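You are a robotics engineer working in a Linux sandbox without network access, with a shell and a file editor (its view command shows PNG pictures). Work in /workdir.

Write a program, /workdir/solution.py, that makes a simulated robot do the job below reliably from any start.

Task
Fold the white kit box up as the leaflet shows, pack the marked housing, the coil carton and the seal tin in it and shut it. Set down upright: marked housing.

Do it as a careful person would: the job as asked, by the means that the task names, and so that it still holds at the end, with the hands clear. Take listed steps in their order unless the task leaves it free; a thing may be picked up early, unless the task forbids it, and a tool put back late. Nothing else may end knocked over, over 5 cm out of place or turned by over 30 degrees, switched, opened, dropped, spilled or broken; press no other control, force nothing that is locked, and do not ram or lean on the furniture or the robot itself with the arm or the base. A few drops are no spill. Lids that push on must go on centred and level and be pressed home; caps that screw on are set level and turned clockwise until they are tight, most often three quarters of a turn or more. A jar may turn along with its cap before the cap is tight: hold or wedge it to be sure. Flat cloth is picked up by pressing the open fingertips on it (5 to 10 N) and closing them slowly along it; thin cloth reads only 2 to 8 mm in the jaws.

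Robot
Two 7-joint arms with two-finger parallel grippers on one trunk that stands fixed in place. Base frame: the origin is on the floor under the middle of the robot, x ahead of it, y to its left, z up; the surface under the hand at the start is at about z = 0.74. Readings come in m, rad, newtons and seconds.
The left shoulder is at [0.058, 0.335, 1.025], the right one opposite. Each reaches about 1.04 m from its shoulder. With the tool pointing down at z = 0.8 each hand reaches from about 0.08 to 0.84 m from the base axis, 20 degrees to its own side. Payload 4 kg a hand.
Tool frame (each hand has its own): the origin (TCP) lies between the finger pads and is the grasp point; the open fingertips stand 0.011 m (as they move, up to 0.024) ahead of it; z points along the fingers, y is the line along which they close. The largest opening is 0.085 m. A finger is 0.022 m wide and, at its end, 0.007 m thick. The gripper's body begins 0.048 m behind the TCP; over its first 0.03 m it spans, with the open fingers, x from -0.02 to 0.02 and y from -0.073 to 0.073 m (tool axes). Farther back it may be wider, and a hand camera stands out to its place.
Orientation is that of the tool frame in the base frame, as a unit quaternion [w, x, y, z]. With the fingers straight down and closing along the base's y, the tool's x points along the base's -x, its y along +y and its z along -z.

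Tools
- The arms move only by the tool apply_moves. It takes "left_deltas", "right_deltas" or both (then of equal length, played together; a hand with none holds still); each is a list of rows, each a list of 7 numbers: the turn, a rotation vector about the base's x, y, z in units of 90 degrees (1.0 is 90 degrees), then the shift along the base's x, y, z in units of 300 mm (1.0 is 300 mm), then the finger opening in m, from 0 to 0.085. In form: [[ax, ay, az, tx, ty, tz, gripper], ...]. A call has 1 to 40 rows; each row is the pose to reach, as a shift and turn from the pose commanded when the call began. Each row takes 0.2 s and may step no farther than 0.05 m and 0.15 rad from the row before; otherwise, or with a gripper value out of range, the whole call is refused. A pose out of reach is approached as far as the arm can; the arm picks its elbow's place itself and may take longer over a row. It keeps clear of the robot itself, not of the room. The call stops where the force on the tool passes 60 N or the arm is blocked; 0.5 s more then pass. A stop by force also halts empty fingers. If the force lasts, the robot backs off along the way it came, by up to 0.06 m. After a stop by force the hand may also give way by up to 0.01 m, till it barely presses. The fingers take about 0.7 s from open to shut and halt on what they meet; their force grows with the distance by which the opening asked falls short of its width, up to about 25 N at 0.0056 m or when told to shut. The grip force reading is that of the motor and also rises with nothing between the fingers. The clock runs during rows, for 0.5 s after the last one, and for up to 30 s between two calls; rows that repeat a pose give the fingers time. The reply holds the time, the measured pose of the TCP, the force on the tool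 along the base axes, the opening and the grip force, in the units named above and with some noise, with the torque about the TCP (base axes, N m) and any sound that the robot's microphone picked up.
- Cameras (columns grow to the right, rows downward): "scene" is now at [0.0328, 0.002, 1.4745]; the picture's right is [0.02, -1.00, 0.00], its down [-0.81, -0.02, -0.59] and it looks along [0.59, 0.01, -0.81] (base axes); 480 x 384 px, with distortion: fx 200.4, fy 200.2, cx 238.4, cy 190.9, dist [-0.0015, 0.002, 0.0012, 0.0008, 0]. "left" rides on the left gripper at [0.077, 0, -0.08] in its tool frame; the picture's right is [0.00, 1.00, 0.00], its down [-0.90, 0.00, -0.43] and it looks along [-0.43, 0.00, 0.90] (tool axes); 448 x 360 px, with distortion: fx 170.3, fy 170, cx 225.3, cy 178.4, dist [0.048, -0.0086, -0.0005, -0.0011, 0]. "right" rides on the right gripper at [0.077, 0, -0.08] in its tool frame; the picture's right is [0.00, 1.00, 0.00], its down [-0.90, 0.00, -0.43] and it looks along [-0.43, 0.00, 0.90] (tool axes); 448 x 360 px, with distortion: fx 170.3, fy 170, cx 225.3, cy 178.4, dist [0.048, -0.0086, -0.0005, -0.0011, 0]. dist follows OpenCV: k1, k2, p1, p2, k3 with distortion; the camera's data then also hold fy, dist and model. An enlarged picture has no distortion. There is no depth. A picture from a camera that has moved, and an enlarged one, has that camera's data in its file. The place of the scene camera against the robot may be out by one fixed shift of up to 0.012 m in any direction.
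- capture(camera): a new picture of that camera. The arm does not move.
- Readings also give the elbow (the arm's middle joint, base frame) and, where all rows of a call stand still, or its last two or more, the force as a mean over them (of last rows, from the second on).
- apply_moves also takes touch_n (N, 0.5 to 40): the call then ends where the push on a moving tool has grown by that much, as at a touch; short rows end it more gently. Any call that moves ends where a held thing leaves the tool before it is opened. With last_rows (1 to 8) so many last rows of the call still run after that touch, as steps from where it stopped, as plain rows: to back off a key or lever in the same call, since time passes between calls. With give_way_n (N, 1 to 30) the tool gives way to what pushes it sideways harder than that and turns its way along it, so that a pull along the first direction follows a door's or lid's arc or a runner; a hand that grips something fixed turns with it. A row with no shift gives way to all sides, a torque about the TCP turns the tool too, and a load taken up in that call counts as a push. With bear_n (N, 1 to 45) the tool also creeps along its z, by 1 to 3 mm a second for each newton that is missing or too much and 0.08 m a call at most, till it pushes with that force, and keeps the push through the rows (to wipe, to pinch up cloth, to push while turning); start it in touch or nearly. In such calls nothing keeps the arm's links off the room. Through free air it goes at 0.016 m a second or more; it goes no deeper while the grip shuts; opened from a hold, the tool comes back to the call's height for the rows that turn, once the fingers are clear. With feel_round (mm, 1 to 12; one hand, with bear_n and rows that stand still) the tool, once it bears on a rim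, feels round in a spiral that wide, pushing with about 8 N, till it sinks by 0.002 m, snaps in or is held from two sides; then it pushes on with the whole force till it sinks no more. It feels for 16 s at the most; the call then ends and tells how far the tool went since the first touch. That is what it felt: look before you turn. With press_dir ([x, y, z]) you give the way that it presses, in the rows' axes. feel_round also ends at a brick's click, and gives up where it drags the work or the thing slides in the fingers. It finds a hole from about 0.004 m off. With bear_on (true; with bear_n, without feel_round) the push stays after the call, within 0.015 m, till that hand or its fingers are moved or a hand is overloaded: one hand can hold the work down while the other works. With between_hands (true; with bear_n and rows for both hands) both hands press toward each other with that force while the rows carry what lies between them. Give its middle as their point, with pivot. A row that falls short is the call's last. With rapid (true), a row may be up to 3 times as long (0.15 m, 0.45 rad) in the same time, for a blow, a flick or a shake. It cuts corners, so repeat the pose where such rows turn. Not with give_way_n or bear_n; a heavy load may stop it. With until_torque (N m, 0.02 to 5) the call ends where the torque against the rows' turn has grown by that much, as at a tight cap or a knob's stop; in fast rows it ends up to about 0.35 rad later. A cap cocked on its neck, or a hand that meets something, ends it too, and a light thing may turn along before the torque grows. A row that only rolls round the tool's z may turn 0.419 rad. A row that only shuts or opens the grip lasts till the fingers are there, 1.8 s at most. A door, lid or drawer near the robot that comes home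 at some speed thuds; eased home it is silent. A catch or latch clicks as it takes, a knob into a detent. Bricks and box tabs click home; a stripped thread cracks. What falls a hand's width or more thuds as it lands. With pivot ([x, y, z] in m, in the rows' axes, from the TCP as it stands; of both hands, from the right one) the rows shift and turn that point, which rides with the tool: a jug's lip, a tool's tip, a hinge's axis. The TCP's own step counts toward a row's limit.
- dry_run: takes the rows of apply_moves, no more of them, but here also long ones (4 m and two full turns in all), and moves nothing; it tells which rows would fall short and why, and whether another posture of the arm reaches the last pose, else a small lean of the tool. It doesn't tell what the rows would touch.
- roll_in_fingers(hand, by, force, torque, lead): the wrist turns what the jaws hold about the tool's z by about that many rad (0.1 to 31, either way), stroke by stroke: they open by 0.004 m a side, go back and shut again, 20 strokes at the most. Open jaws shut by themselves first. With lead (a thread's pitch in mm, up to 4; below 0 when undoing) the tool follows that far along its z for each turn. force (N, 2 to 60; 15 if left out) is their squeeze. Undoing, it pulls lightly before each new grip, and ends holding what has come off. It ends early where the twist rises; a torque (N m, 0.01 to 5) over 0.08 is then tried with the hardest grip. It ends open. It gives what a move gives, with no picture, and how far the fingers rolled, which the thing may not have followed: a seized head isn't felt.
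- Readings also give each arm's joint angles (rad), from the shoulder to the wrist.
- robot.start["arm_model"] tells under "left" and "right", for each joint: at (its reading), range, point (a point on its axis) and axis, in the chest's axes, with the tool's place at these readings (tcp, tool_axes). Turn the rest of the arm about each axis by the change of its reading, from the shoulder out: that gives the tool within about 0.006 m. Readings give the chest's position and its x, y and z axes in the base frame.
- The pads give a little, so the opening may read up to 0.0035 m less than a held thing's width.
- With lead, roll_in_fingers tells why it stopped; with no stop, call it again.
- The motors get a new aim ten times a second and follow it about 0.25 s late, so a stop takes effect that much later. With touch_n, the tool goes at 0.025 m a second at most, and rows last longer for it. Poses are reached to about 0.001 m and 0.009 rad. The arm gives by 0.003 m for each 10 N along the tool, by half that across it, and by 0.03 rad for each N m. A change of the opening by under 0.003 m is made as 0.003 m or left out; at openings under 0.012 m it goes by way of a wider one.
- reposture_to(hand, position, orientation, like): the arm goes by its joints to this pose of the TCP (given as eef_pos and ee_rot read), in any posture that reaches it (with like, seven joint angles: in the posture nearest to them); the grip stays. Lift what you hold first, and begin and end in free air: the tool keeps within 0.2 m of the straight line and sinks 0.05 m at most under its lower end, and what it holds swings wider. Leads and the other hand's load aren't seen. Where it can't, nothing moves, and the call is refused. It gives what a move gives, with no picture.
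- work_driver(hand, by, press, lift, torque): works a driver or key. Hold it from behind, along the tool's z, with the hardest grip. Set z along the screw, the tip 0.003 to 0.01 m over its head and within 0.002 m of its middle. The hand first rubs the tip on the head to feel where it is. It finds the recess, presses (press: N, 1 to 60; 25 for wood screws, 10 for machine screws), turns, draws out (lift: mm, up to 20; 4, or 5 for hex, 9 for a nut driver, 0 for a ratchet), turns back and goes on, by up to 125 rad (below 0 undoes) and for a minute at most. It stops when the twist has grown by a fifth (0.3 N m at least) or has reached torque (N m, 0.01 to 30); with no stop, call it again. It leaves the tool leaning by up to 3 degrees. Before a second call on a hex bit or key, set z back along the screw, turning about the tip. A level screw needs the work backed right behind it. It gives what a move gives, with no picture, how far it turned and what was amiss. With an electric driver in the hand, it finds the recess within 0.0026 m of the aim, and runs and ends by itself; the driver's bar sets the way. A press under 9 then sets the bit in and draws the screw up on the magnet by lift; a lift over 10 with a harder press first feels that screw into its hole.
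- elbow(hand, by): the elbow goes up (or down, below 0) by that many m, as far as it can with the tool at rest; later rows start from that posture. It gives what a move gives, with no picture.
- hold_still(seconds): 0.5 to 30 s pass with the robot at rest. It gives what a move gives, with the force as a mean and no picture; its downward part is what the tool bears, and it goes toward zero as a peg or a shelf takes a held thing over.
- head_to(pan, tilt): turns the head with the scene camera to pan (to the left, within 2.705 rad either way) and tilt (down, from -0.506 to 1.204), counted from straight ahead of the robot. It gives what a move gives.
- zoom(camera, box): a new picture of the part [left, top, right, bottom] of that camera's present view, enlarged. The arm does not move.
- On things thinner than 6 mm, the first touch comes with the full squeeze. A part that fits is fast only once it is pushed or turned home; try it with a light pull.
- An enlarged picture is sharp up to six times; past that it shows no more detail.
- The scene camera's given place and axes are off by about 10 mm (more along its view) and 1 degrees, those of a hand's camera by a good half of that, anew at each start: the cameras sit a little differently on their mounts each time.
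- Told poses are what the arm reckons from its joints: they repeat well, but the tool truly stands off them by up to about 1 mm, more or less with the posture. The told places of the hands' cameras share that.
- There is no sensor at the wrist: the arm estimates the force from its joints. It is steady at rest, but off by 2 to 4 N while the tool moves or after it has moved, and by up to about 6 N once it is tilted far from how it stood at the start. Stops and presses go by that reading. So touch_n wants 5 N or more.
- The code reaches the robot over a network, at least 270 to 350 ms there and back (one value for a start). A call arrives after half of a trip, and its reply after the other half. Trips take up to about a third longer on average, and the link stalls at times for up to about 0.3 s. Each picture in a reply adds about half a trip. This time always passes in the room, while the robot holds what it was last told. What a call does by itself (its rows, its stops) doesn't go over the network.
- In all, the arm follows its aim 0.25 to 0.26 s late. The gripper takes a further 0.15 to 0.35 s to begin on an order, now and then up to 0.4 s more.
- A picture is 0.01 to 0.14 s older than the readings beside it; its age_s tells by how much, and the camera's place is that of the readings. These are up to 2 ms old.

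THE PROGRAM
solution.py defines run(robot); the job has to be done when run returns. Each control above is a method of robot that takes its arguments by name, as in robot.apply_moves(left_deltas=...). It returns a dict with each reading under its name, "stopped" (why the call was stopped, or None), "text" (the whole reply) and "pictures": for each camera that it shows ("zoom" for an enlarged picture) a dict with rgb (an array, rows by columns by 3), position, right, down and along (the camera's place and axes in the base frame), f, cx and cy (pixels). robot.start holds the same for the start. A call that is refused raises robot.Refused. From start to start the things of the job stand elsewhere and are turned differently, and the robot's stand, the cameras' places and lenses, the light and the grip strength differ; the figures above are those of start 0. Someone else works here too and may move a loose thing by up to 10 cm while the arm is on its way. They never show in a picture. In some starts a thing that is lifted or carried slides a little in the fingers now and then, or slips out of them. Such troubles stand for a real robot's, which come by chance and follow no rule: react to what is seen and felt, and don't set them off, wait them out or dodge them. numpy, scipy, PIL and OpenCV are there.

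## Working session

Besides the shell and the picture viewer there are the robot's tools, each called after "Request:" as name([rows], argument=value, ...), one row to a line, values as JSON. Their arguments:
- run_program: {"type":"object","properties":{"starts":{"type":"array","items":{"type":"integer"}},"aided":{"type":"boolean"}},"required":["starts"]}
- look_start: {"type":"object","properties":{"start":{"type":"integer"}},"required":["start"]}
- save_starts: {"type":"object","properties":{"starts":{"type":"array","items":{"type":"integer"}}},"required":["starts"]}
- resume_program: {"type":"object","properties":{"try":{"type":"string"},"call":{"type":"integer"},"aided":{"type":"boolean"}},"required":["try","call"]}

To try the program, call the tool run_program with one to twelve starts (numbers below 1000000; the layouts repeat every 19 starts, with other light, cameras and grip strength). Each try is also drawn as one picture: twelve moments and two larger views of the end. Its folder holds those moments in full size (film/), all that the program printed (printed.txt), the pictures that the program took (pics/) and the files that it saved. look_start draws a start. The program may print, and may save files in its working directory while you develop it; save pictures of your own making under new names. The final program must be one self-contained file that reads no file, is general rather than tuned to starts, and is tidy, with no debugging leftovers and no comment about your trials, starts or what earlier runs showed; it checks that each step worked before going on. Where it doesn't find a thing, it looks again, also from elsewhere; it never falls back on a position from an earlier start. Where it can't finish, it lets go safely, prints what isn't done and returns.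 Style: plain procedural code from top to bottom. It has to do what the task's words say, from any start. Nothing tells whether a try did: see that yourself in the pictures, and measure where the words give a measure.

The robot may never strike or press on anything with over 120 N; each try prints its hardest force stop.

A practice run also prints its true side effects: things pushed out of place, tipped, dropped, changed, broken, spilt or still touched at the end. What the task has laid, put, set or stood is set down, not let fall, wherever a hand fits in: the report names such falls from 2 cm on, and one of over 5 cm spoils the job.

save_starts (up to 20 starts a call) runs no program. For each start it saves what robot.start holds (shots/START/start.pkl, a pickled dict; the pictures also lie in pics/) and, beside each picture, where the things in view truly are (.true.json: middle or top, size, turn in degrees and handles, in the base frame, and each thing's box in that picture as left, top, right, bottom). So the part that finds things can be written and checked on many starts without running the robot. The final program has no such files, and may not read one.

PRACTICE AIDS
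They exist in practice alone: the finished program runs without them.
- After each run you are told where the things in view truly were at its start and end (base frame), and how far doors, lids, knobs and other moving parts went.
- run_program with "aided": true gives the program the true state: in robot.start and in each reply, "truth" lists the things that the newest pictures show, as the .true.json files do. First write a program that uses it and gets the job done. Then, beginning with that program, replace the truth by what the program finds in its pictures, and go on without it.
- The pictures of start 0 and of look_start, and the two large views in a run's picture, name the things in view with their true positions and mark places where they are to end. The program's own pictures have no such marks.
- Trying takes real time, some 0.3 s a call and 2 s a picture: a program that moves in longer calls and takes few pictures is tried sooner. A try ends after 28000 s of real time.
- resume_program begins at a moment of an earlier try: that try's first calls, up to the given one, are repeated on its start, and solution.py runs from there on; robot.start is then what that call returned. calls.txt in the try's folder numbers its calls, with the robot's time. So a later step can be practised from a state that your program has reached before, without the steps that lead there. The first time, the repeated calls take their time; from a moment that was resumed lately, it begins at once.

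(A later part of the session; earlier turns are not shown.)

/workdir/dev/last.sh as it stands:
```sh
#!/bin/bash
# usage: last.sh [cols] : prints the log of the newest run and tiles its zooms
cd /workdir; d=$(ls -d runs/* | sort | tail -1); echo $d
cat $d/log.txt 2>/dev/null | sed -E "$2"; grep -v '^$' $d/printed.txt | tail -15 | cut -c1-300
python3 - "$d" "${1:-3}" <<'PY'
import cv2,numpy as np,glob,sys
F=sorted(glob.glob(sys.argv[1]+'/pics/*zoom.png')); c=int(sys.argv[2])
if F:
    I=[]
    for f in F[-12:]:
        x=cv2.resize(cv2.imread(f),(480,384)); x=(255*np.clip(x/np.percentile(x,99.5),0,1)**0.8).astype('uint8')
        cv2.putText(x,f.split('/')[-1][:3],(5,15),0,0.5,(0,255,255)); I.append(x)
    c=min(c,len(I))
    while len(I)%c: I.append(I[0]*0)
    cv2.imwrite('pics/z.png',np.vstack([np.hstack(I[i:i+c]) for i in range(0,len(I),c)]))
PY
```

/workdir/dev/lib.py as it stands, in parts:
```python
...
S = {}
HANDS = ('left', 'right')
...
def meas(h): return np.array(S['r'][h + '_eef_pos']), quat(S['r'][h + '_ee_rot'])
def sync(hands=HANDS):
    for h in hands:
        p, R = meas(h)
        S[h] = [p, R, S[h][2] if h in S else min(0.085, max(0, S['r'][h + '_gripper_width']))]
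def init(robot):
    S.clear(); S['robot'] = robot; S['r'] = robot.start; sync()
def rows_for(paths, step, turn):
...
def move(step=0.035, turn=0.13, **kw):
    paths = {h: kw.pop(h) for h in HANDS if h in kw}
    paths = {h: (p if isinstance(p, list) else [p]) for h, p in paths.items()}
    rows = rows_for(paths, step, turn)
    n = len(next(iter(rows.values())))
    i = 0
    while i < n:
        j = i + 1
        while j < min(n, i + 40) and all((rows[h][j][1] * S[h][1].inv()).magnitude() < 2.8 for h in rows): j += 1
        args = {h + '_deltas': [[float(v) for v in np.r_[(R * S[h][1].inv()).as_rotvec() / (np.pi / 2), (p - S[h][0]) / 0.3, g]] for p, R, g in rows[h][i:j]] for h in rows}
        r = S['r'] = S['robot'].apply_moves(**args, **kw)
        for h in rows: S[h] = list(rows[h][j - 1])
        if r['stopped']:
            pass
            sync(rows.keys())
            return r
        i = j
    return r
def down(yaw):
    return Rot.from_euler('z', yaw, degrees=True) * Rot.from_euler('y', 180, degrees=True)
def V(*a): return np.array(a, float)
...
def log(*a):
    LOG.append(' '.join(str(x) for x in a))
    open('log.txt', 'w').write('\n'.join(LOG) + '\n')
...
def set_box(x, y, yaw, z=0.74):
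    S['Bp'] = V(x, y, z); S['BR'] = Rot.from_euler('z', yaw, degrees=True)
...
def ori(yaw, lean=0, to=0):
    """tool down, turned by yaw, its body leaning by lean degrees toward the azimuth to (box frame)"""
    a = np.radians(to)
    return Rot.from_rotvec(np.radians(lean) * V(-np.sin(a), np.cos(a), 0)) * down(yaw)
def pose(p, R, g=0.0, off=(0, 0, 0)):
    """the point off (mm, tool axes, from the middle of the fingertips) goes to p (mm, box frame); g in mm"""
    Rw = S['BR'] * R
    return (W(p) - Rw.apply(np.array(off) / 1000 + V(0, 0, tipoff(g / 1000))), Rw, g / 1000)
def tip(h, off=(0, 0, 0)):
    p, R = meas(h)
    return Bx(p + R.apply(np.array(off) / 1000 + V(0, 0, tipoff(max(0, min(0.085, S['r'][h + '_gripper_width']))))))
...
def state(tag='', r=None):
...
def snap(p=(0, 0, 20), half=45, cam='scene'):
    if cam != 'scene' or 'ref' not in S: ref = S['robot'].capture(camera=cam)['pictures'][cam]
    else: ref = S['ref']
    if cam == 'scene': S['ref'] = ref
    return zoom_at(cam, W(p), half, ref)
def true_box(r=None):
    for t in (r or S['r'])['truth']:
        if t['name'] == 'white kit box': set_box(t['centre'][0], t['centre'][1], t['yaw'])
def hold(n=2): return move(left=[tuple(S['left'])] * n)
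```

```bash
cd /workdir; dev/last.sh 3 's/L .* R [^ ]* /R /'
```

```text
runs/012_start12
touch R F1,0,-0 g85.1 
down [-126.2    1.6] | t10  box 0,0,1 -3 | R F1,-1,1 g85.1 
push [-122.9    1.3] | t12  box 0,0,1 -3 | R F-12,-3,4 g85.6 
a20 [-120.1   12.8] | t13 Ls=16 box 1,0,1 -2 | R F-10,-0,0 g85.6 
a40 [-112.7   26.6] | t15 Ls=37 box 2,0,1 -2 | R F-13,-5,5 g85.6 
   rel [-130.1    4.6] | t17 Ls=14 box 2,0,1 -2 | R F-0,1,0 g85.1 
in-100 [-105.1   28. ] | t19 Ls=49 box 4,0,1 -2 | R F-6,-0,2 g85.6 
   rel [-125.6   15.6] | t21 Ls=22 box 4,0,1 -1 | R F1,0,2 g85.1 
in-91 [-93.9  27.4] | t23 Ls=64 box 4,0,1 -1 | R F-3,0,1 g85.1 
   rel [-125.1   16.8] | t25 Ls=31 box 4,0,1 -1 | R F2,-1,0 g85.1 
in-83 [-85.1  26.3] | t28 Ls=80 box 5,0,1 -1 | R F-1,-1,0 g85.1 
   rel [-125.3   16.7] | t30 Ls=40 box 5,0,1 -1 | R F1,-1,1 g85.1 
in-75 [-77.7  25.8] | t33 Ls=91 box 5,0,1 -1 | R F-4,-1,0 g85.1 
   rel [-125.2   17. ] | t35 Ls=45 box 5,0,1 -1 | R F1,0,-0 g85.1 
in-65 [-67.8  25. ] | t38 Ls=112 box 5,0,1 -1 | R F-4,-0,2 g85.1 
   rel [-125.3   16.7] | t40 Ls=57 box 5,0,1 -1 | R F1,0,0 g85.1 
in-55 [-55.7  26.1] | t44 Ls=131 box 5,0,1 -1 | R F-2,2,1 g85.1 
   rel [-124.9   16.4] | t46 Ls=67 box 5,0,1 -1 | R F0,-0,0 g85.1 
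wait | t58 Ls=67 box 5,0,1 -1 | R F1,1,0 g85.1 
wait | t89 Ls=67 box 5,-1,1 -1 | R F0,1,0 g85.1 
```

```bash
cd /workdir; cat runs/012_start12/calls.txt | tail -8; cat > dev/e3.py <<'EOF'
def run(robot):
    init(robot); set_box(0.454,0.152,-3)
    RL=ori(0,35,90)
    def fin(x,z,t=4,y=-15): return pose((x,y,z+7*np.sin(np.radians(t))),ori(90,t,180),85,(0,42.5,0))
    move(left=pose((-5,50,20),RL),step=0.01)
    S['left']=list(meas('left'))+[0]
    move(left=[pose((-5,50,20),RL),pose((-5,50,-4),RL)],step=0.01)
    def st(tag): state(tag+' '+str(np.round(tip('right',(0,42.5,0))[::2],1)))
    def arc(a,r=32):
        a=np.radians(a); return fin(-76.5-r*np.cos(a)-1.5*np.sin(a),1.5+r*np.sin(a)-1.5*np.cos(a),0)
    st('start')
    for amax,wait in ((135,0),(135,0),(135,10),(135,30),(150,0),(165,0),(175,0),(185,0)):
        move(right=[arc(a) for a in np.r_[np.arange(45,amax,15),amax,amax,amax]],step=0.02); st('to%d'%amax)
        if wait: S['r']=robot.hold_still(seconds=wait); st('   held')
        move(right=[arc(a) for a in np.arange(amax,44,-15)],step=0.02); st('   rel')
    r=snap((-80,0,10))
    S['r']=robot.hold_still(seconds=30); state('wait')
EOF
cat dev/lib.py dev/e3.py > solution.py
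```

```text
17 38.0 s apply_moves
18 40.2 s apply_moves
19 43.7 s apply_moves
20 46.1 s apply_moves
21 46.4 s capture
22 46.9 s zoom
23 57.8 s hold_still
24 88.6 s hold_still
```

Request:
resume_program(try="012_start12", call=18, aided=true)

```text
start 12: the program ran to its end; ended at 159 s after 23 calls; force stops 0; side effects: kit box is still touched; kit box back is still touched; picture: runs/013_start12/film.png
truly, at the start (base frame, m): white kit box middle [0.454, 0.152, 0.741], turned -3.0 degrees; marked housing middle [0.461, -0.198, 0.756], turned 101.0 degrees; white kit box inside top [0.454, 0.153, 0.743], turned -3.0 degrees; coil carton middle [0.374, -0.121, 0.755], turned 73.0 degrees; seal tin middle [0.57, -0.194, 0.75], turned -49.0 degrees; white kit box right side middle [0.557, 0.147, 0.741], turned to 0.0 degrees (shut 90.0, open 0.0); white kit box right front ear middle [0.553, 0.062, 0.741], turned to -0.0 degrees (shut 90.0, open 0.0); white kit box front wall middle [0.45, 0.069, 0.741], turned to -0.0 degrees (shut 90.0, open 0.0); white kit box right back ear middle [0.561, 0.229, 0.741], turned to 0.0 degrees (shut 90.0, open 0.0); white kit box wall top middle [0.449, 0.044, 0.741], turned to -0.0 degrees (shut 90.0, open 0.0); white kit box back wall middle [0.458, 0.235, 0.741], turned to -0.0 degrees (shut 90.0, open 0.0); white kit box inner wall middle [0.448, 0.019, 0.741], turned to 0.0 degrees (shut 90.0, open 0.0); white kit box left side middle [0.351, 0.157, 0.741], turned to 0.0 degrees (shut 90.0, open 0.0); leaflet middle [0.769, 0.034, 0.873], turned -96.0 degrees; white kit box right lid wing middle [0.555, 0.311, 0.741], turned to 0.0 degrees (shut 90.0, open 0.0); white kit box left front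 ear middle [0.347, 0.072, 0.741], turned to -0.0 degrees (shut 90.0, open 0.0)
truly, at the end (base frame, m): white kit box middle [0.462, 0.151, 0.741], turned -1.0 degrees; marked housing middle [0.461, -0.198, 0.756], turned 101.0 degrees; white kit box inside top [0.462, 0.152, 0.743], turned -1.0 degrees; coil carton middle [0.374, -0.121, 0.755], turned 73.0 degrees; seal tin middle [0.57, -0.194, 0.75], turned -49.0 degrees; white kit box left side middle [0.379, 0.152, 0.763], turned to 84.3 degrees (shut 90.0, open 0.0); white kit box back wall middle [0.464, 0.234, 0.741], turned to 0.3 degrees (shut 90.0, open 0.0); white kit box left front ear middle [0.372, 0.068, 0.762], turned to -10.9 degrees (shut 90.0, open 0.0); white kit box left back ear middle [0.376, 0.235, 0.762], turned to -10.9 degrees (shut 90.0, open 0.0); white kit box lid middle [0.466, 0.312, 0.742], turned to -0.2 degrees (shut 90.0, open 0.0); white kit box front wall middle [0.461, 0.067, 0.742], turned to -0.0 degrees (shut 90.0, open 0.0); white kit box right back ear middle [0.567, 0.231, 0.742], turned to 0.3 degrees (shut 90.0, open 0.0); white kit box wall top middle [0.46, 0.042, 0.742], turned to -0.0 degrees (shut 90.0, open 0.0); white kit box right side middle [0.566, 0.149, 0.742], turned to 0.1 degrees (shut 90.0, open 0.0); white kit box left lid wing middle [0.373, 0.316, 0.742], turned to -0.0 degrees (shut 90.0, open 0.0); white kit box inner wall middle [0.46, 0.018, 0.742], turned to -0.0 degrees (shut 90.0, open 0.0)
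truly, parts that move: white kit box right side turns from 90 (shut) to 0 (open) degrees: 0 at the start, 0 to 0.1 on the way, 0.1 at the end; white kit box right front ear turns from 90 (shut) to 0 (open) degrees: -0 at the start, -0 to -0 on the way, -0 at the end; white kit box front wall turns from 90 (shut) to 0 (open) degrees: -0 at the start, -0 to -0 on the way, -0 at the end; white kit box right back ear turns from 90 (shut) to 0 (open) degrees: 0 at the start, 0 to 0.3 on the way, 0.3 at the end; white kit box wall top turns from 90 (shut) to 0 (open) degrees: -0 at the start, -0 to -0 on the way, -0 at the end; white kit box back wall turns from 90 (shut) to 0 (open) degrees: -0 at the start, -0 to 0.4 on the way, 0.3 at the end; white kit box inner wall turns from 90 (shut) to 0 (open) degrees: 0 at the start, 0 to 0 on the way, -0 at the end; white kit box left side turns from 90 (shut) to 0 (open) degrees: 0 at the start, 0 to 145.9 on the way, 84.3 at the end
```

```bash
cd /workdir; dev/last.sh 3 's/L .* R [^ ]* /R /'
```

```text
runs/013_start12
start [-125.3   16.9] | t43 Ls=57 box 7,0,1 -1 | R F1,-0,0 g85.1 
to135 [-54.5  26.9] | t46 Ls=129 box 7,-1,1 -1 | R F-2,3,3 g85.1 
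   rel [-100.2   22.6] | t48 Ls=67 box 7,-1,1 -1 | R F0,-1,-1 g85.1 
to135 [-54.9  26.4] | t51 Ls=128 box 7,-1,1 -1 | R F-1,2,4 g85.1 
   rel [-100.3   22.5] | t53 Ls=70 box 7,-1,1 -1 | R F2,-1,1 g85.1 
to135 [-55.5  26.4] | t56 Ls=128 box 7,-1,1 -1 | R F-2,1,3 g85.1 
   held [-55.3  26.3] | t67 Ls=128 box 7,-1,1 -1 | R F-1,1,3 g85.1 
   rel [-100.2   22.5] | t69 Ls=75 box 7,-1,1 -1 | R F1,0,1 g85.1 
to135 [-55.4  26.5] | t71 Ls=128 box 7,-1,1 -1 | R F-1,2,3 g85.1 
   held [-55.3  26.5] | t102 Ls=127 box 8,-1,1 -1 | R F-0,0,3 g85.1 
   rel [-100.4   23. ] | t104 Ls=75 box 8,-1,1 -1 | R F0,-1,0 g85.1 
to150 [-51.1  23.1] | t108 Ls=136 LFe=-4 LBe=-4 box 8,-1,1 -1 | R F-1,-0,6 g85.6 
   rel [-100.5   22.7] | t110 Ls=78 LFe=-1 LBe=-1 box 8,-1,1 -1 | R F2,-1,0 g85.1 
to165 [-52.   21.8] | t113 Ls=137 LFe=-4 LBe=-4 box 8,-1,1 -1 | R F-3,-0,5 g85.1 
   rel [-104.    30.3] | t115 Ls=79 LFe=-1 LBe=-1 box 8,-1,1 -1 | R F-0,-0,-0 g85.1 
to175 [-49.8  20.3] | t118 Ls=142 LFe=-15 LBe=-15 box 8,-1,1 -1 | R F-2,-1,12 g85.6 
   rel [-100.1   33.6] | t121 Ls=82 LFe=-4 LBe=-4 box 8,-1,1 -1 | R F1,0,-1 g85.1 
to185 [-50.9  17.2] | t124 Ls=146 LFe=-25 LBe=-25 box 8,-1,1 -1 | R F-7,-4,15 g86.5 
   rel [-101.8   32.5] | t127 Ls=84 LFe=-11 LBe=-11 box 8,-1,1 -1 | R F0,-1,1 g85.1 
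wait | t159 Ls=84 LFe=-11 LBe=-11 box 8,-1,1 -1 | R F0,-1,1 g85.1 
```

```bash
cd /workdir; python3 - <<'EOF'
s=open('dev/lib.py').read()
s=s.replace("""def true_box(r=None):
    for t in (r or S['r'])['truth']:
        if t['name'] == 'white kit box': set_box(t['centre'][0], t['centre'][1], t['yaw'])
""","""PIV = {'left side': (-81.5, 0), 'right side': (81.5, 0), 'front wall': (0, -61.5), 'back wall': (0, 61.5)}
def true_box(r=None):
    T = (r or S['r'])['truth']
    for t in T:
        if t['name'] == 'white kit box': c = V(*t['centre'][:2]); yaw = t['yaw']
    ys = [yaw]
    for t in T:
        n = t['name'][14:]
        if n in PIV:
            a = np.degrees(np.arctan2(t['pivot'][1] - c[1], t['pivot'][0] - c[0]) - np.arctan2(PIV[n][1], PIV[n][0]))
            ys.append(yaw + (a - yaw + 180) % 360 - 180)
    set_box(c[0], c[1], np.mean(ys))
def wait(s): S['r'] = S['robot'].hold_still(seconds=s)
def cs(a): return np.cos(np.radians(a)), np.sin(np.radians(a))
def up(h, dz=60):
    return (S[h][0] + V(0, 0, dz / 1000), S[h][1], S[h][2])
""")
open('dev/lib.py','w').write(s)
EOF
cat > dev/steps.py <<'EOF'
def finger_at(hinge, out, yaw, g):
    """poses for the outer finger's inner tip edge at u (outward from the hinge), z"""
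    c, s = cs(out)
    side = np.sign(down(yaw).apply([0, 1, 0]) @ V(c, s, 0))
    def fin(u, z, t=0, g=g):
        return pose((hinge[0] + c * u, hinge[1] + s * u, z), ori(yaw, t, out), g, (0, side * g / 2, 0))
    return fin
def press(h, p, R):
    move(**{h: [pose((p[0], p[1], 15), R)]})
    move(**{h: [pose((p[0], p[1], -5), R)]}, step=0.005)
def shift(h, d):
    return (S[h][0] + S['BR'].apply(V(*d)) / 1000, S[h][1], S[h][2])
def break_crease(h, o, fin, R, out, pre=11, top=40, tag=''):
    c, s = cs(out)
    move(**{h: [fin(R + 5, 12, 12)]})
    move(**{h: [fin(R + 3, 0.5, 12)] * 2}, step=0.006)
    def arc(a): return fin(R * cs(a)[0] - pre, 1 + R * cs(a)[1] - a / 20, 12)
    back = tuple(S[o])
    move(**{h: [arc(0)] * 2, o: shift(o, (c * pre * .55, s * pre * .55, 0))}, step=0.004); state(tag + ' push')
    move(**{h: [arc(a) for a in np.linspace(5, top, 8)]}, step=0.006); state(tag + ' arc')
    move(**{h: [fin(R + 7, R * cs(top)[1] - 3, 12), fin(R + 7, 4, 15)], o: back}, step=0.01); state(tag + ' rel')
def fold_over(h, fin, R, amax, dwell, tag='', lean=0):
    r = R - 10
    def arc(a):
        c, s = cs(a); return fin(r * c + 1.5 * s, 1.5 + r * s - 1.5 * c, max(lean, 20 - max(0, a - 45) / 2))
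    move(**{h: [fin(R, 4, 20)] + [arc(a) for a in np.linspace(15, amax, 12)]}, step=0.012); state(tag + ' over')
    wait(dwell); state(tag + ' held')
    move(**{h: [arc(a) for a in np.linspace(amax, 70, 5)[1:]]}, step=0.02)
    move(**{h: up(h, 40)}); state(tag + ' rest')
def sides():
    RL = ori(0, 35, 90)
    move(left=pose((0, 48, 80), RL), right=finger_at((-81.5, -15), 180, 90, 85)(47, 80, 12))
    press('left', (0, 48), RL)
    for sx in (-1, 1):
        true_box()
        out = 90 - 90 * sx
        fin = finger_at((81.5 * sx, -15), out, 90, 85)
        move(right=fin(47, 70, 12))
        break_crease('right', 'left', fin, 41.8, out, tag='side')
        true_box()
        fold_over('right', fin, 41.8, 142, 7, 'side')
def ear(h, sx, sy, yaw, amax, lean=0, to=0):
    """closed fingers sweep the ear round its upright hinge"""
    def at(a, r=36, z=14):
        c, s = cs(a)
        # along the ear, and its outer normal
        e = V(-sx * s, sy * c); n = V(sx * c, sy * s)
        p = V(sx * 84, sy * 58.3) + e * r + n * 13
        return pose((p[0], p[1], z), ori(yaw, lean, to))
    move(**{h: at(-15, z=70)})
    move(**{h: at(-15)})
    move(**{h: [at(a) for a in np.arange(0, 91, 15)]}, step=0.012); state('ear 90')
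    move(**{h: [at(a) for a in np.linspace(100, amax, 4)]}, step=0.012); state('ear over')
    wait(5); state('ear held')
    move(**{h: [at(a) for a in np.linspace(amax, 70, 4)[1:]] + [at(70, z=70)]}, step=0.02); state('ear rest')
EOF
cat > dev/e4.py <<'EOF'
def run(robot):
    init(robot); true_box()
    sides()
    snap()
    true_box()
    ear('right',1,-1,90,135)
    snap()
    true_box()
    ear('right',-1,-1,90,160)
    snap()
EOF
cat dev/lib.py dev/steps.py dev/e4.py > solution.py
```

```text
(no output)
```

Request:
run_program(starts=[12], aided=true)

```text
start 12: the program ran to its end; ended at 86 s after 39 calls; force stops 0; side effects: kit box is still touched; picture: runs/014_start12/film.png
truly, at the start (base frame, m): white kit box middle [0.454, 0.152, 0.741], turned -3.0 degrees; marked housing middle [0.461, -0.198, 0.756], turned 101.0 degrees; white kit box inside top [0.454, 0.153, 0.743], turned -3.0 degrees; coil carton middle [0.374, -0.121, 0.755], turned 73.0 degrees; seal tin middle [0.57, -0.194, 0.75], turned -49.0 degrees; white kit box right side middle [0.557, 0.147, 0.741], turned to 0.0 degrees (shut 90.0, open 0.0); white kit box right front ear middle [0.553, 0.062, 0.741], turned to -0.0 degrees (shut 90.0, open 0.0); white kit box front wall middle [0.45, 0.069, 0.741], turned to -0.0 degrees (shut 90.0, open 0.0); white kit box right back ear middle [0.561, 0.229, 0.741], turned to 0.0 degrees (shut 90.0, open 0.0); white kit box wall top middle [0.449, 0.044, 0.741], turned to -0.0 degrees (shut 90.0, open 0.0); white kit box back wall middle [0.458, 0.235, 0.741], turned to -0.0 degrees (shut 90.0, open 0.0); white kit box inner wall middle [0.448, 0.019, 0.741], turned to 0.0 degrees (shut 90.0, open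 0.0); white kit box left side middle [0.351, 0.157, 0.741], turned to 0.0 degrees (shut 90.0, open 0.0); leaflet middle [0.769, 0.034, 0.873], turned -96.0 degrees; white kit box right lid wing middle [0.555, 0.311, 0.741], turned to 0.0 degrees (shut 90.0, open 0.0); white kit box left front ear middle [0.347, 0.072, 0.741], turned to -0.0 degrees (shut 90.0, open 0.0)
truly, at the end (base frame, m): white kit box middle [0.458, 0.154, 0.741], turned -2.0 degrees; marked housing middle [0.461, -0.198, 0.756], turned 101.0 degrees; white kit box inside top [0.458, 0.156, 0.743], turned -2.0 degrees; coil carton middle [0.374, -0.121, 0.755], turned 73.0 degrees; seal tin middle [0.57, -0.194, 0.75], turned -49.0 degrees; white kit box back wall middle [0.461, 0.237, 0.741], turned to 0.2 degrees (shut 90.0, open 0.0); white kit box left front ear middle [0.364, 0.072, 0.761], turned to -0.9 degrees (shut 90.0, open 0.0); white kit box left back ear middle [0.37, 0.24, 0.761], turned to -0.9 degrees (shut 90.0, open 0.0); white kit box left side middle [0.368, 0.157, 0.761], turned to 65.4 degrees (shut 90.0, open 0.0); white kit box lid middle [0.464, 0.315, 0.742], turned to -0.2 degrees (shut 90.0, open 0.0); white kit box right back ear middle [0.564, 0.233, 0.742], turned to 0.2 degrees (shut 90.0, open 0.0); white kit box right side middle [0.561, 0.151, 0.742], turned to 0.2 degrees (shut 90.0, open 0.0); white kit box front wall middle [0.455, 0.071, 0.742], turned to -0.1 degrees (shut 90.0, open 0.0); white kit box wall top middle [0.454, 0.046, 0.742], turned to 1.3 degrees (shut 90.0, open 0.0); white kit box left lid wing middle [0.371, 0.321, 0.742], turned to 0.0 degrees (shut 90.0, open 0.0); white kit box right lid wing middle [0.556, 0.315, 0.742], turned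 to -0.0 degrees (shut 90.0, open 0.0)
truly, parts that move: white kit box right side turns from 90 (shut) to 0 (open) degrees: 0 at the start, 0 to 0.2 on the way, 0.2 at the end; white kit box right front ear turns from 90 (shut) to 0 (open) degrees: -0 at the start, -0 to -0 on the way, -0 at the end; white kit box front wall turns from 90 (shut) to 0 (open) degrees: -0 at the start, -0.2 to -0 on the way, -0.1 at the end; white kit box right back ear turns from 90 (shut) to 0 (open) degrees: 0 at the start, 0 to 0.2 on the way, 0.2 at the end; white kit box wall top turns from 90 (shut) to 0 (open) degrees: -0 at the start, -0 to 1.3 on the way, 1.3 at the end; white kit box back wall turns from 90 (shut) to 0 (open) degrees: -0 at the start, -0 to 0.2 on the way, 0.2 at the end; white kit box inner wall turns from 90 (shut) to 0 (open) degrees: 0 at the start, 0 to 0 on the way, -0 at the end; white kit box left side turns from 90 (shut) to 0 (open) degrees: 0 at the start, 0 to 134.7 on the way, 65.4 at the end
```

```bash
cd /workdir; dev/last.sh 3 's/L .* R /R /'
```

```text
runs/014_start12
side push | t13  box 1,0,1 -3 | R -81.1,-15.0,9.5 F-13,-3,4 g85.6 
side arc | t16 Ls=37 box 2,0,1 -2 | R -70.7,-15.6,34.8 F-12,-5,7 g85.6 
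side rel | t18 Ls=14 box 2,0,1 -2 | R -89.8,-15.3,14.5 F0,0,1 g85.1 
side over | t22 Ls=134 box 2,0,1 -2 | R -16.5,-15.6,23.8 F-3,1,1 g85.1 
side held | t30 Ls=135 LFe=-1 LBe=-1 box 2,0,1 -2 | R -16.1,-15.7,23.5 F-3,-0,3 g85.1 
side rest | t33 Ls=79 LFe=-1 LBe=-1 box 2,0,1 -2 | R -52.1,-15.1,76.5 F1,-1,-1 g85.1 
side push | t39 Ls=62 LFe=-1 LBe=-1 box 0,-1,1 -2 | R -32.0,-15.8,8.1 F3,-0,1 g84.7 
side arc | t41 Ls=63 LFe=-1 LBe=-1 box 0,-1,1 -2 | R -42.7,-15.4,32.8 F1,-0,0 g85.1 
side rel | t43 Ls=63 LFe=-1 LBe=-1 box 0,-1,1 -2 | R -14.7,-15.5,24.4 F1,2,0 g85.1 
side over | t44 Ls=63 LFe=-1 LBe=-1 box 0,0,1 -2 | R -15.2,-14.6,25.4 F0,1,0 g85.1 
side held | t52 Ls=63 LFe=-1 LBe=-1 box 0,0,1 -2 | R -15.3,-14.7,25.4 F0,1,0 g85.1 
side rest | t54 Ls=64 LFe=-1 LBe=-1 box 0,0,1 -2 | R -14.2,-16.2,48.2 F-0,-0,0 g85.1 
ear 90 | t60 Ls=64 LFe=-1 LBe=-1 T=1 box 0,0,1 -2 | R -4.5,-77.0,3.0 F10,-12,30 g0.0 
ear over | t62 Ls=64 LFe=-1 LBe=-1 T=1 box 0,3,1 -2 | R -6.8,-68.3,3.8 F-5,-27,32 g0.0 
ear held | t67 Ls=64 LFe=-1 LBe=-1 T=1 box 0,4,1 -2 | R -6.6,-67.1,3.5 F-4,-28,32 g0.0 
ear rest | t69 Ls=64 LFe=-1 LBe=-1 T=1 box 0,4,1 -2 | R -8.8,-84.3,42.5 F0,-0,1 g0.0 
ear 90 | t75 Ls=64 LFe=-1 LBe=-1 T=1 box 0,0,1 -2 | R -117.6,-75.0,0.9 F-13,-14,34 g0.0 
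ear over | t77 Ls=65 LFe=-1 LBe=-1 T=1 box 0,0,1 -2 | R -113.7,-34.7,0.8 F9,-14,31 g0.0 
ear held | t83 Ls=65 LFe=-1 LBe=-1 T=1 box 0,-1,1 -2 | R -113.8,-34.6,0.8 F9,-14,30 g0.0 
ear rest | t85 Ls=65 LFe=-1 LBe=-1 T=1 box 0,-1,1 -2 | R -118.0,-84.1,41.6 F1,-0,-1 g0.0 
```

View /workdir/pics/z.png

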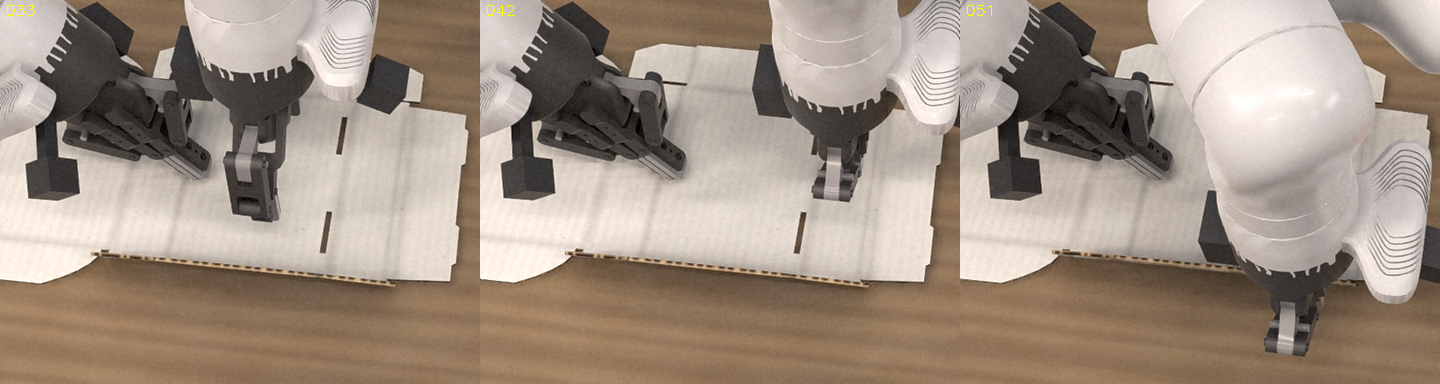

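```bash
cd /workdir; python3 - <<'EOF'
s=open('dev/lib.py').read()
s=s.replace("""        for h in rows: S[h] = list(rows[h][j - 1])
""","""        for h in rows: S[h] = list(rows[h][j - 1])
        note(r)
""")
s+='''
def note(r):
    for l in r['text'].split('\\n'):
        k = l.split(':')[0]
        if l.strip() and k not in r: log('   NOTE', l[:420])
    for k in r:
        if k not in robot_keys(): log('   KEY', k, str(r[k])[:300])
def robot_keys(): return set(S['robot'].start) | {'truth', "left joints allow a turn about the tool's z of", "right joints allow a turn about the tool's z of"}
'''
open('dev/lib.py','w').write(s)
EOF
cat runs/014_start12/calls.txt | sed -n 10,18p
cat > dev/e4.py <<'EOF'
def run(robot):
    init(robot); true_box()
    state('start')
    fin = finger_at((81.5, -15), 0, 90, 85)
    rows=rows_for({'right':[fin(47,70,12),fin(47,12,12)]},0.035,0.13)['right']
    h='right'
    r=robot.dry_run(right_deltas=[[float(v) for v in np.r_[(R * S[h][1].inv()).as_rotvec() / (np.pi / 2), (p - S[h][0]) / 0.3, g]] for p, R, g in rows])
    log(r['text'])
    move(right=fin(47, 70, 12)); state('a')
    log(S['r']['text'])
    snap(half=100)
EOF
cat dev/lib.py dev/steps.py dev/e4.py > solution.py
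```

```text
10 22.5 s apply_moves
11 30.3 s hold_still
12 32.1 s apply_moves
13 33.3 s apply_moves
14 34.5 s apply_moves
15 35.7 s apply_moves
16 37.2 s apply_moves
17 39.0 s apply_moves
18 41.4 s apply_moves
```

Request:
resume_program(try="014_start12", call=13, aided=true)

```text
start 12: the program ran to its end; ended at 36 s after 4 calls; force stops 0; side effects: kit box is still touched; picture: runs/015_start12/film.png
truly, at the start (base frame, m): white kit box middle [0.454, 0.152, 0.741], turned -3.0 degrees; marked housing middle [0.461, -0.198, 0.756], turned 101.0 degrees; white kit box inside top [0.454, 0.153, 0.743], turned -3.0 degrees; coil carton middle [0.374, -0.121, 0.755], turned 73.0 degrees; seal tin middle [0.57, -0.194, 0.75], turned -49.0 degrees; white kit box right side middle [0.557, 0.147, 0.741], turned to 0.0 degrees (shut 90.0, open 0.0); white kit box right front ear middle [0.553, 0.062, 0.741], turned to -0.0 degrees (shut 90.0, open 0.0); white kit box front wall middle [0.45, 0.069, 0.741], turned to -0.0 degrees (shut 90.0, open 0.0); white kit box right back ear middle [0.561, 0.229, 0.741], turned to 0.0 degrees (shut 90.0, open 0.0); white kit box wall top middle [0.449, 0.044, 0.741], turned to -0.0 degrees (shut 90.0, open 0.0); white kit box back wall middle [0.458, 0.235, 0.741], turned to -0.0 degrees (shut 90.0, open 0.0); white kit box inner wall middle [0.448, 0.019, 0.741], turned to 0.0 degrees (shut 90.0, open 0.0); white kit box left side middle [0.351, 0.157, 0.741], turned to 0.0 degrees (shut 90.0, open 0.0); leaflet middle [0.769, 0.034, 0.873], turned -96.0 degrees; white kit box right lid wing middle [0.555, 0.311, 0.741], turned to 0.0 degrees (shut 90.0, open 0.0); white kit box left front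 ear middle [0.347, 0.072, 0.741], turned to -0.0 degrees (shut 90.0, open 0.0)
truly, at the end (base frame, m): white kit box middle [0.458, 0.152, 0.741], turned -2.0 degrees; marked housing middle [0.461, -0.198, 0.756], turned 101.0 degrees; white kit box inside top [0.458, 0.153, 0.743], turned -2.0 degrees; coil carton middle [0.374, -0.121, 0.755], turned 73.0 degrees; seal tin middle [0.57, -0.194, 0.75], turned -49.0 degrees; white kit box back wall middle [0.46, 0.235, 0.741], turned to 0.2 degrees (shut 90.0, open 0.0); white kit box left back ear middle [0.374, 0.237, 0.762], turned to -0.9 degrees (shut 90.0, open 0.0); white kit box left side middle [0.372, 0.154, 0.763], turned to 79.2 degrees (shut 90.0, open 0.0); white kit box lid middle [0.462, 0.313, 0.742], turned to -0.2 degrees (shut 90.0, open 0.0); white kit box right back ear middle [0.563, 0.231, 0.742], turned to 0.2 degrees (shut 90.0, open 0.0); white kit box front wall middle [0.455, 0.068, 0.742], turned to -0.0 degrees (shut 90.0, open 0.0); white kit box left front ear middle [0.369, 0.069, 0.763], turned to -0.9 degrees (shut 90.0, open 0.0); white kit box right side middle [0.561, 0.149, 0.742], turned to 0.1 degrees (shut 90.0, open 0.0); white kit box wall top middle [0.455, 0.043, 0.742], turned to -0.0 degrees (shut 90.0, open 0.0); white kit box left lid wing middle [0.37, 0.318, 0.742], turned to 0.0 degrees (shut 90.0, open 0.0); white kit box right lid wing middle [0.555, 0.313, 0.742], turned to -0.0 degrees (shut 90.0, open 0.0)
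truly, parts that move: white kit box right side turns from 90 (shut) to 0 (open) degrees: 0 at the start, 0 to 0.1 on the way, 0.1 at the end; white kit box right front ear turns from 90 (shut) to 0 (open) degrees: -0 at the start, -0 to -0 on the way, -0 at the end; white kit box front wall turns from 90 (shut) to 0 (open) degrees: -0 at the start, -0 to -0 on the way, -0 at the end; white kit box right back ear turns from 90 (shut) to 0 (open) degrees: 0 at the start, 0 to 0.2 on the way, 0.2 at the end; white kit box wall top turns from 90 (shut) to 0 (open) degrees: -0 at the start, -0 to -0 on the way, -0 at the end; white kit box back wall turns from 90 (shut) to 0 (open) degrees: -0 at the start, -0 to 0.2 on the way, 0.2 at the end; white kit box inner wall turns from 90 (shut) to 0 (open) degrees: 0 at the start, 0 to 0 on the way, -0 at the end; white kit box left side turns from 90 (shut) to 0 (open) degrees: 0 at the start, 0 to 134.7 on the way, 79.2 at the end
```

```bash
cd /workdir; dev/last.sh 3
```

```text
runs/015_start12
start | t33 Ls=79 LFe=-1 LBe=-1 box 0,0,1 -2 | L -0.1,47.7,4.8 F-0,1,23 g0.0 R -54.1,-14.7,76.4 F1,-1,-1 g85.1 
right hand would fall short: row 2, 3, 4, 5, 6, 7 (row 2: joint 7 at its end (1 is at the shoulder); short by 0.019 m and 0.052 rad; another posture of the arm reaches the last pose)
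   KEY right hand out of reach, approached as far as the arm can row 2 (row 2: joint 7 at its end (1 is at the shoulder); short by 0.019 m and 0.052 rad)
a | t35 Ls=79 LFe=-1 LBe=-1 box 0,0,1 -2 | L -0.1,47.8,4.8 F-0,1,23 g0.0 R -15.3,-15.7,77.1 F1,0,-0 g85.1 
t: 34.8
left_eef_pos: [0.4598, 0.213, 0.7635]
left_ee_rot: [-0.003, 0.025, 0.953, -0.303]
left_wrist_force: [0.0, 1.1, 22.7]
left_torque: [0.19, 0.55, 0.18]
left_gripper_width: 0.0
left_grasp_force: 20.9
left_joint angles: [-0.794, 1.178, -1.045, 1.962, 0.651, 0.546, 2.735]
left_elbow: [0.3249, 0.612, 1.1912]
right_eef_pos: [0.4419, 0.1368, 0.8268]
right_ee_rot: [0.012, -0.695, 0.719, -0.014]
right_wrist_force: [1.1, 0.3, -0.2]
right_torque: [-0.04, 0.19, 0.06]
right_gripper_width: 0.0851
right_grasp_force: 0.3
right_joint angles: [0.421, 1.454, -1.693, 1.183, 1.543, 1.733, 3.068]
right_elbow: [0.4461, -0.171, 1.08]
right hand out of reach, approached as far as the arm can: row 2 (row 2: joint 7 at its end (1 is at the shoulder); short by 0.019 m and 0.052 rad)
right joints allow a turn about the tool's z of: [6.109, 0.0]
chest position: [-0.0002, -0.0003, 1.0249]
chest axes: [[1.0, 0.0, 0.0003], [0.0, 1.0, 0.0002], [-0.0003, -0.0002, 1.0]]
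head pan, tilt: [0.079, 1.049]
```

View /workdir/pics/z.png

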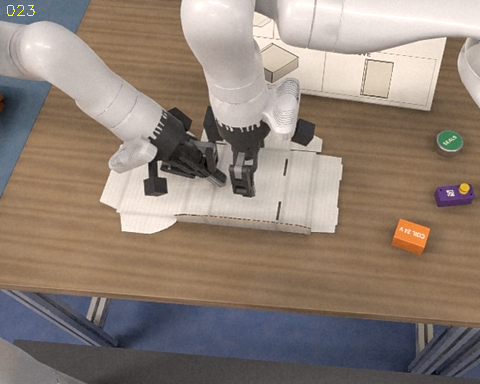

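```bash
cd /workdir; cat >> dev/lib.py <<'EOF'
def fk(h, q):
    m = S['model'][h]
    R = np.eye(3); t = np.zeros(3); P = []; A = []
    for p, a, d in zip(np.array(m['point']), np.array(m['axis']), np.asarray(q) - m['at']):
        P.append(R @ p + t); A.append(R @ a)
        Q = Rot.from_rotvec(a / np.linalg.norm(a) * d).as_matrix()
        t = t + R @ (p - Q @ p); R = R @ Q
    c = S['chest']
    return R @ m['tcp'] + t + c, Rot.from_matrix(R @ S['tool'][h]), np.array(P) + c, np.array(A)
def ik(h, p, R, q, swivel=35):
    """joint angles near q that reach the pose, the elbow swung outward by swivel degrees"""
    q = np.array(q, float); sg = 1 if h == 'left' else -1
    def err(q):
        t, Rt, P, A = fk(h, q)
        n = P[5] - P[1]; n /= np.linalg.norm(n)
        o = sg * np.cross([0, 0, 1], n); o /= np.linalg.norm(o)
        u = sg * np.cross(n, o); e = P[3] - P[1]
        return np.r_[p - t, 0.3 * (R * Rt.inv()).as_rotvec(), 0.1 * (np.radians(swivel) - np.arctan2(e @ o, e @ u))]
    for _ in range(40):
        e = err(q)
        if np.abs(e).max() < 2e-4: break
        J = np.array([(e - err(q + d)) / 1e-5 for d in np.eye(7) * 1e-5]).T
        d = J.T @ np.linalg.solve(J @ J.T + 1e-4 * np.eye(7), e)
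        q += d * min(1, 0.5 / np.abs(d).max())
    return (q + np.pi) % (2 * np.pi) - np.pi, np.linalg.norm(e[:6])
EOF
python3 - <<'EOF'
s=open('dev/lib.py').read()
s=s.replace("S['r'] = robot.start; sync()","S['r'] = robot.start; sync(); S['model'] = robot.start['arm_model']; S['chest'] = np.array(robot.start['chest position']); S['tool'] = {h: np.array(S['model'][h]['tool_axes']).T for h in HANDS}")
open('dev/lib.py','w').write(s)
EOF
cat > dev/k1.py <<'EOF'
import pickle
exec(open('dev/lib.py').read()); exec(open('dev/steps.py').read())
np.set_printoptions(precision=2)
class Rb: pass
for s in range(19):
    r=Rb(); r.start=pickle.load(open(f'shots/{s}/start.pkl','rb')); init(r)
    print(s,np.array(r.start['left_joint angles']),np.array(r.start['right_joint angles']),np.array(r.start['left_eef_pos']),np.array(r.start['right_eef_pos']))
r.start=pickle.load(open(f'shots/0/start.pkl','rb')); init(r)
print(fk('right',[0.421, 1.454, -1.693, 1.183, 1.543, 1.733, 3.068])[0], fk('right',[0.421, 1.454, -1.693, 1.183, 1.543, 1.733, 3.068])[1].as_quat())
Q={'left':[-0.438, 0.588, -1.194, 1.393, 0.545, 1.517, 2.421],'right':[-0.087, 0.328, -0.744, 1.457, 0.223, 1.442, 2.484]}
for bx,by in ((0.36,0.2),(0.52,0.15)):
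  set_box(bx,by,0); print(bx,by)
  for n,h,p in [('Lhold','left',pose((0,48,0),ori(0,35,90))),('Lnear','left',pose((-85,15,0),ori(-90,12,180),85)),('Lfar','left',pose((85,15,0),ori(-90,12,0),85)),('Lwingfar','left',pose((70,172,0),ori(-90,12,0),85)),('Lflap','left',pose((0,230,0),ori(0,12,90),40)),
    ('Rhold','right',pose((0,-40,0),ori(0,35,-90))),('Rholdlid','right',pose((0,150,0),ori(0,35,-90))),('Rfront','right',pose((0,-110,0),ori(0,12,-90),85)),('Rroll','right',pose((0,-40,20),ori(0,0,-90),30)),('Rroll45','right',pose((0,-40,20),ori(0,45,-90),30)),('Rear','right',pose((80,-90,20),ori(0)))]:
    print('  %-9s'%n,*[(lambda q,e:f'{q} {e:.3f}')(*ik(h,p[0],p[1],Q[h],sw)) for sw in (20,50)])
EOF
python3 dev/k1.py
cat > dev/top.py <<'EOF'
import pickle,cv2,numpy as np
I=[]
for s in range(19):
    p=pickle.load(open(f'shots/{s}/start.pkl','rb'))['pictures']['scene']
    Y,X=np.meshgrid(np.arange(0.7,-0.4,-0.003),np.arange(0.95,0.1,-0.003))
    D=np.stack([X,Y,X*0+0.74],-1)-p['position']; z=D@p['along']
    im=cv2.remap(p['rgb'][...,::-1].copy(),(p['cx']+p['f']*(D@p['right'])/z).astype('f'),(p['cy']+p['f']*(D@p['down'])/z).astype('f'),cv2.INTER_CUBIC)
    for x in np.arange(0.2,0.9,0.1): cv2.line(im,(0,int((0.95-x)/0.003)),(15,int((0.95-x)/0.003)),(0,255,255)); cv2.putText(im,'%.1f'%x,(16,int((0.95-x)/0.003)+3),0,0.3,(0,255,255))
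    for y in np.arange(-0.3,0.7,0.1): cv2.line(im,(int((0.7-y)/0.003),272),(int((0.7-y)/0.003),283),(0,255,255) if abs(y)>0.01 else (0,0,255))
    cv2.putText(im,str(s),(330,20),0,0.7,(0,255,0),2); I.append(im)
I.append(I[0]*0)
cv2.imwrite('pics/a.png',np.vstack([np.hstack(I[r*5:r*5+5]) for r in range(4)]))
EOF
python3 dev/top.py
```

```text
0 [-0.44  0.59 -1.19  1.39  0.55  1.52  2.42] [-0.09  0.33 -0.74  1.46  0.22  1.44  2.48] [0.5  0.22 1.05] [ 0.43 -0.15  1.08]
1 [-0.47  0.47 -1.02  1.48  0.4   1.42  2.58] [-0.04  0.35 -0.72  1.49  0.23  1.39  2.46] [0.48 0.25 1.05] [ 0.44 -0.14  1.06]
2 [ 0.59  0.64  1.23  1.53 -0.61  1.4  -2.47] [-0.03  0.55 -0.65  1.38  0.34  1.32  2.51] [0.52 0.38 0.99] [ 0.52 -0.16  1.  ]
3 [-0.14  0.4  -0.58  1.4   0.22  1.41  2.7 ] [-0.43  0.58 -1.13  1.48  0.53  1.41  2.43] [0.5  0.22 1.05] [ 0.49 -0.23  1.02]
4 [ 0.15  0.61 -0.57  1.19  0.32  1.44  2.46] [-0.27  0.28 -0.85  1.56  0.21  1.4   2.55] [0.53 0.1  1.02] [ 0.42 -0.19  1.07]
5 [ 0.68  0.28 -0.07  1.54  0.02  1.32  2.39] [ 2.11 -0.62  1.45  1.65  0.62  1.58  2.46] [0.37 0.05 1.04] [ 0.43 -0.33  1.07]
6 [-0.62  0.47 -1.12  1.56  0.43  1.38  2.6 ] [-0.17  0.56 -0.79  1.45  0.41  1.29  2.48] [0.47 0.28 1.04] [ 0.51 -0.18  0.99]
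7 [-0.43  0.31 -0.75  1.49  0.22  1.43  2.82] [ 0.63  0.29 -0.15  1.51  0.05  1.34  2.36] [0.46 0.28 1.07] [ 0.37 -0.04  1.05]
8 [-0.13  0.5  -0.73  1.38  0.33  1.39  2.55] [-0.03  0.36 -0.69  1.51  0.23  1.36  2.46] [0.51 0.19 1.03] [ 0.44 -0.14  1.05]
9 [-0.79  0.52 -1.35  1.59  0.51  1.44  2.55] [ 0.38  0.49 -0.35  1.46  0.17  1.22  2.39] [0.45 0.3  1.05] [ 0.46 -0.06  0.98]
10 [-0.24  0.5  -0.78  1.51  0.36  1.27  2.56] [ 0.05  0.36 -0.64  1.4   0.21  1.45  2.45] [0.5  0.21 1.  ] [ 0.44 -0.12  1.07]
11 [-0.04  0.54 -0.64  1.37  0.32  1.34  2.53] [-0.22  0.57 -0.85  1.49  0.44  1.28  2.46] [0.52 0.16 1.01] [ 0.51 -0.19  0.98]
12 [ 0.06  0.59 -0.59  1.36  0.33  1.29  2.48] [-0.7   0.69 -1.45  1.61  0.69  1.46  2.33] [0.53 0.13 0.98] [ 0.47 -0.28  1.01]
13 [-0.43  0.57 -0.84  1.52  0.44  1.24  2.67] [-0.48  0.54 -1.13  1.46  0.48  1.45  2.49] [0.52 0.29 0.97] [ 0.49 -0.24  1.05]
14 [-0.15  0.53 -0.7   1.51  0.35  1.24  2.54] [-0.25  0.29 -0.84  1.53  0.22  1.41  2.53] [0.51 0.2  0.98] [ 0.42 -0.18  1.07]
15 [-0.58  0.84 -1.35  1.38  0.82  1.53  2.43] [-0.46  0.55 -1.11  1.48  0.49  1.41  2.48] [0.55 0.3  0.99] [ 0.49 -0.24  1.03]
16 [-0.51  0.7  -1.3   1.57  0.69  1.4   2.3 ] [-0.17  0.58 -0.8   1.48  0.42  1.27  2.46] [0.49 0.23 0.99] [ 0.51 -0.18  0.98]
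17 [ 0.05  0.59 -0.58  1.38  0.33  1.27  2.48] [-0.74  0.68 -1.49  1.61  0.68  1.49  2.36] [0.53 0.14 0.97] [ 0.46 -0.29  1.03]
18 [-0.45  0.76 -1.08  1.37  0.67  1.4   2.52] [-0.18  0.58 -0.81  1.49  0.43  1.26  2.46] [0.56 0.28 0.97] [ 0.51 -0.19  0.98]
[0.44 0.14 0.83] [-0.69  0.72 -0.01  0.01]
0.36 0.2
  Lhold     [-0.68  0.84 -0.45  2.28 -0.72  0.37 -2.1 ] 0.000 [-1.02  1.12 -0.99  2.26  0.79  0.39  2.68] 0.000
  Lnear     [ 0.31  0.72 -0.49  2.69  2.24  0.58  1.75] 0.000 [-0.01  1.   -1.07  2.68  1.87  1.03  2.05] 0.000
  Lfar      [-0.04  0.86 -0.45  1.78  0.38  0.8  -2.17] 0.000 [-0.34  1.1  -1.02  1.77  0.92  1.08 -2.62] 0.000
  Lwingfar  [-0.41  0.83 -0.46  1.88  0.5   0.78 -1.93] 0.000 [-0.71  1.08 -1.03  1.87  0.99  1.1  -2.37] 0.000
  Lflap     [-0.89  0.72 -0.52  2.19  0.36  0.43 -3.01] 0.000 [-1.22  1.01 -1.1   2.18  1.06  0.78  2.58] 0.000
  Rhold     [ 0.49  0.9  -0.43  1.93  1.13 -0.13  1.29] 0.000 [ 0.18  1.15 -0.98  1.92  1.81  0.36  0.83] 0.000
  Rholdlid  [ 0.82  1.07 -0.38  1.36 -0.09  0.24  2.3 ] 0.000 [ 0.59  1.25 -0.92  1.34  1.2   0.46  1.34] 0.000
  Rfront    [ 0.58  0.85 -0.45  1.79  0.49  0.43  1.86] 0.000 [ 0.28  1.1  -1.02  1.78  1.2   0.78  1.31] 0.000
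  Rroll     [ 0.81  0.94 -0.41  1.34  0.41  0.95  1.83] 0.000 [ 0.57  1.13 -0.98  1.32  0.96  1.18  1.51] 0.000
  Rroll45   [ 0.41  0.92 -0.42  2.03  0.91 -0.38  1.61] 0.000 [ 0.09  1.17 -0.95  2.02 -0.58 -0.27 -2.96] 0.000
  Rear      [ 0.65  0.96 -0.41  1.31  0.41  0.96  2.01] 0.000 [ 0.42  1.14 -0.98  1.29  0.95  1.19  1.69] 0.000
0.52 0.15
  Lhold     [-0.4   0.94 -0.42  1.79 -0.5   0.6  -2.58] 0.000 [-0.69  1.17 -0.97  1.78  0.47  0.59  2.86] 0.000
  Lnear     [ 0.13  0.75 -0.5   2.17  1.39  0.44  2.91] 0.000 [-0.2   1.04 -1.07  2.16  1.57  0.95  2.83] 0.000
  Lfar      [ 0.11  1.11 -0.37  1.07  0.28  1.21 -2.01] 0.000 [-0.08  1.26 -0.92  1.05  0.79  1.37 -2.28] 0.000
  Lwingfar  [-0.18  1.04 -0.39  1.25  0.35  1.13 -1.82] 0.000 [-0.39  1.22 -0.94  1.24  0.86  1.32 -2.13] 0.000
  Lflap     [-0.54  0.85 -0.45  1.74  0.21  0.66 -3.09] 0.000 [-0.83  1.09 -1.02  1.73  0.88  0.9   2.64] 0.000
  Rhold     [ 0.26  1.   -0.4   1.57 -0.59  0.39 -3.06] 0.000 [-0.    1.21 -0.94  1.56  0.75  0.43  2.14] 0.000
  Rholdlid  [ 0.61  1.18 -0.36  1.05 -0.26  0.54  2.66] 0.000 [ 0.43  1.32 -0.89  1.04  0.64  0.6   2.11] 0.000
  Rfront    [ 0.36  0.97 -0.41  1.45  0.26  0.66  2.37] 0.000 [ 0.11  1.17 -0.97  1.44  0.95  0.89  1.9 ] 0.000
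  Rroll     [ 0.61  1.06 -0.38  1.03  0.37  1.11  2.17] 0.000 [ 0.42  1.21 -0.93  1.02  0.91  1.28  1.92] 0.000
  Rroll45   [ 0.18  1.01 -0.39  1.64 -1.08  0.45 -2.51] 0.000 [-0.1   1.23 -0.93  1.63  0.37  0.27  2.57] 0.000
  Rear      [ 0.5   1.14 -0.36  0.85  0.35  1.2   2.35] 0.000 [ 0.35  1.26 -0.91  0.84  0.88  1.34  2.14] 0.000
```

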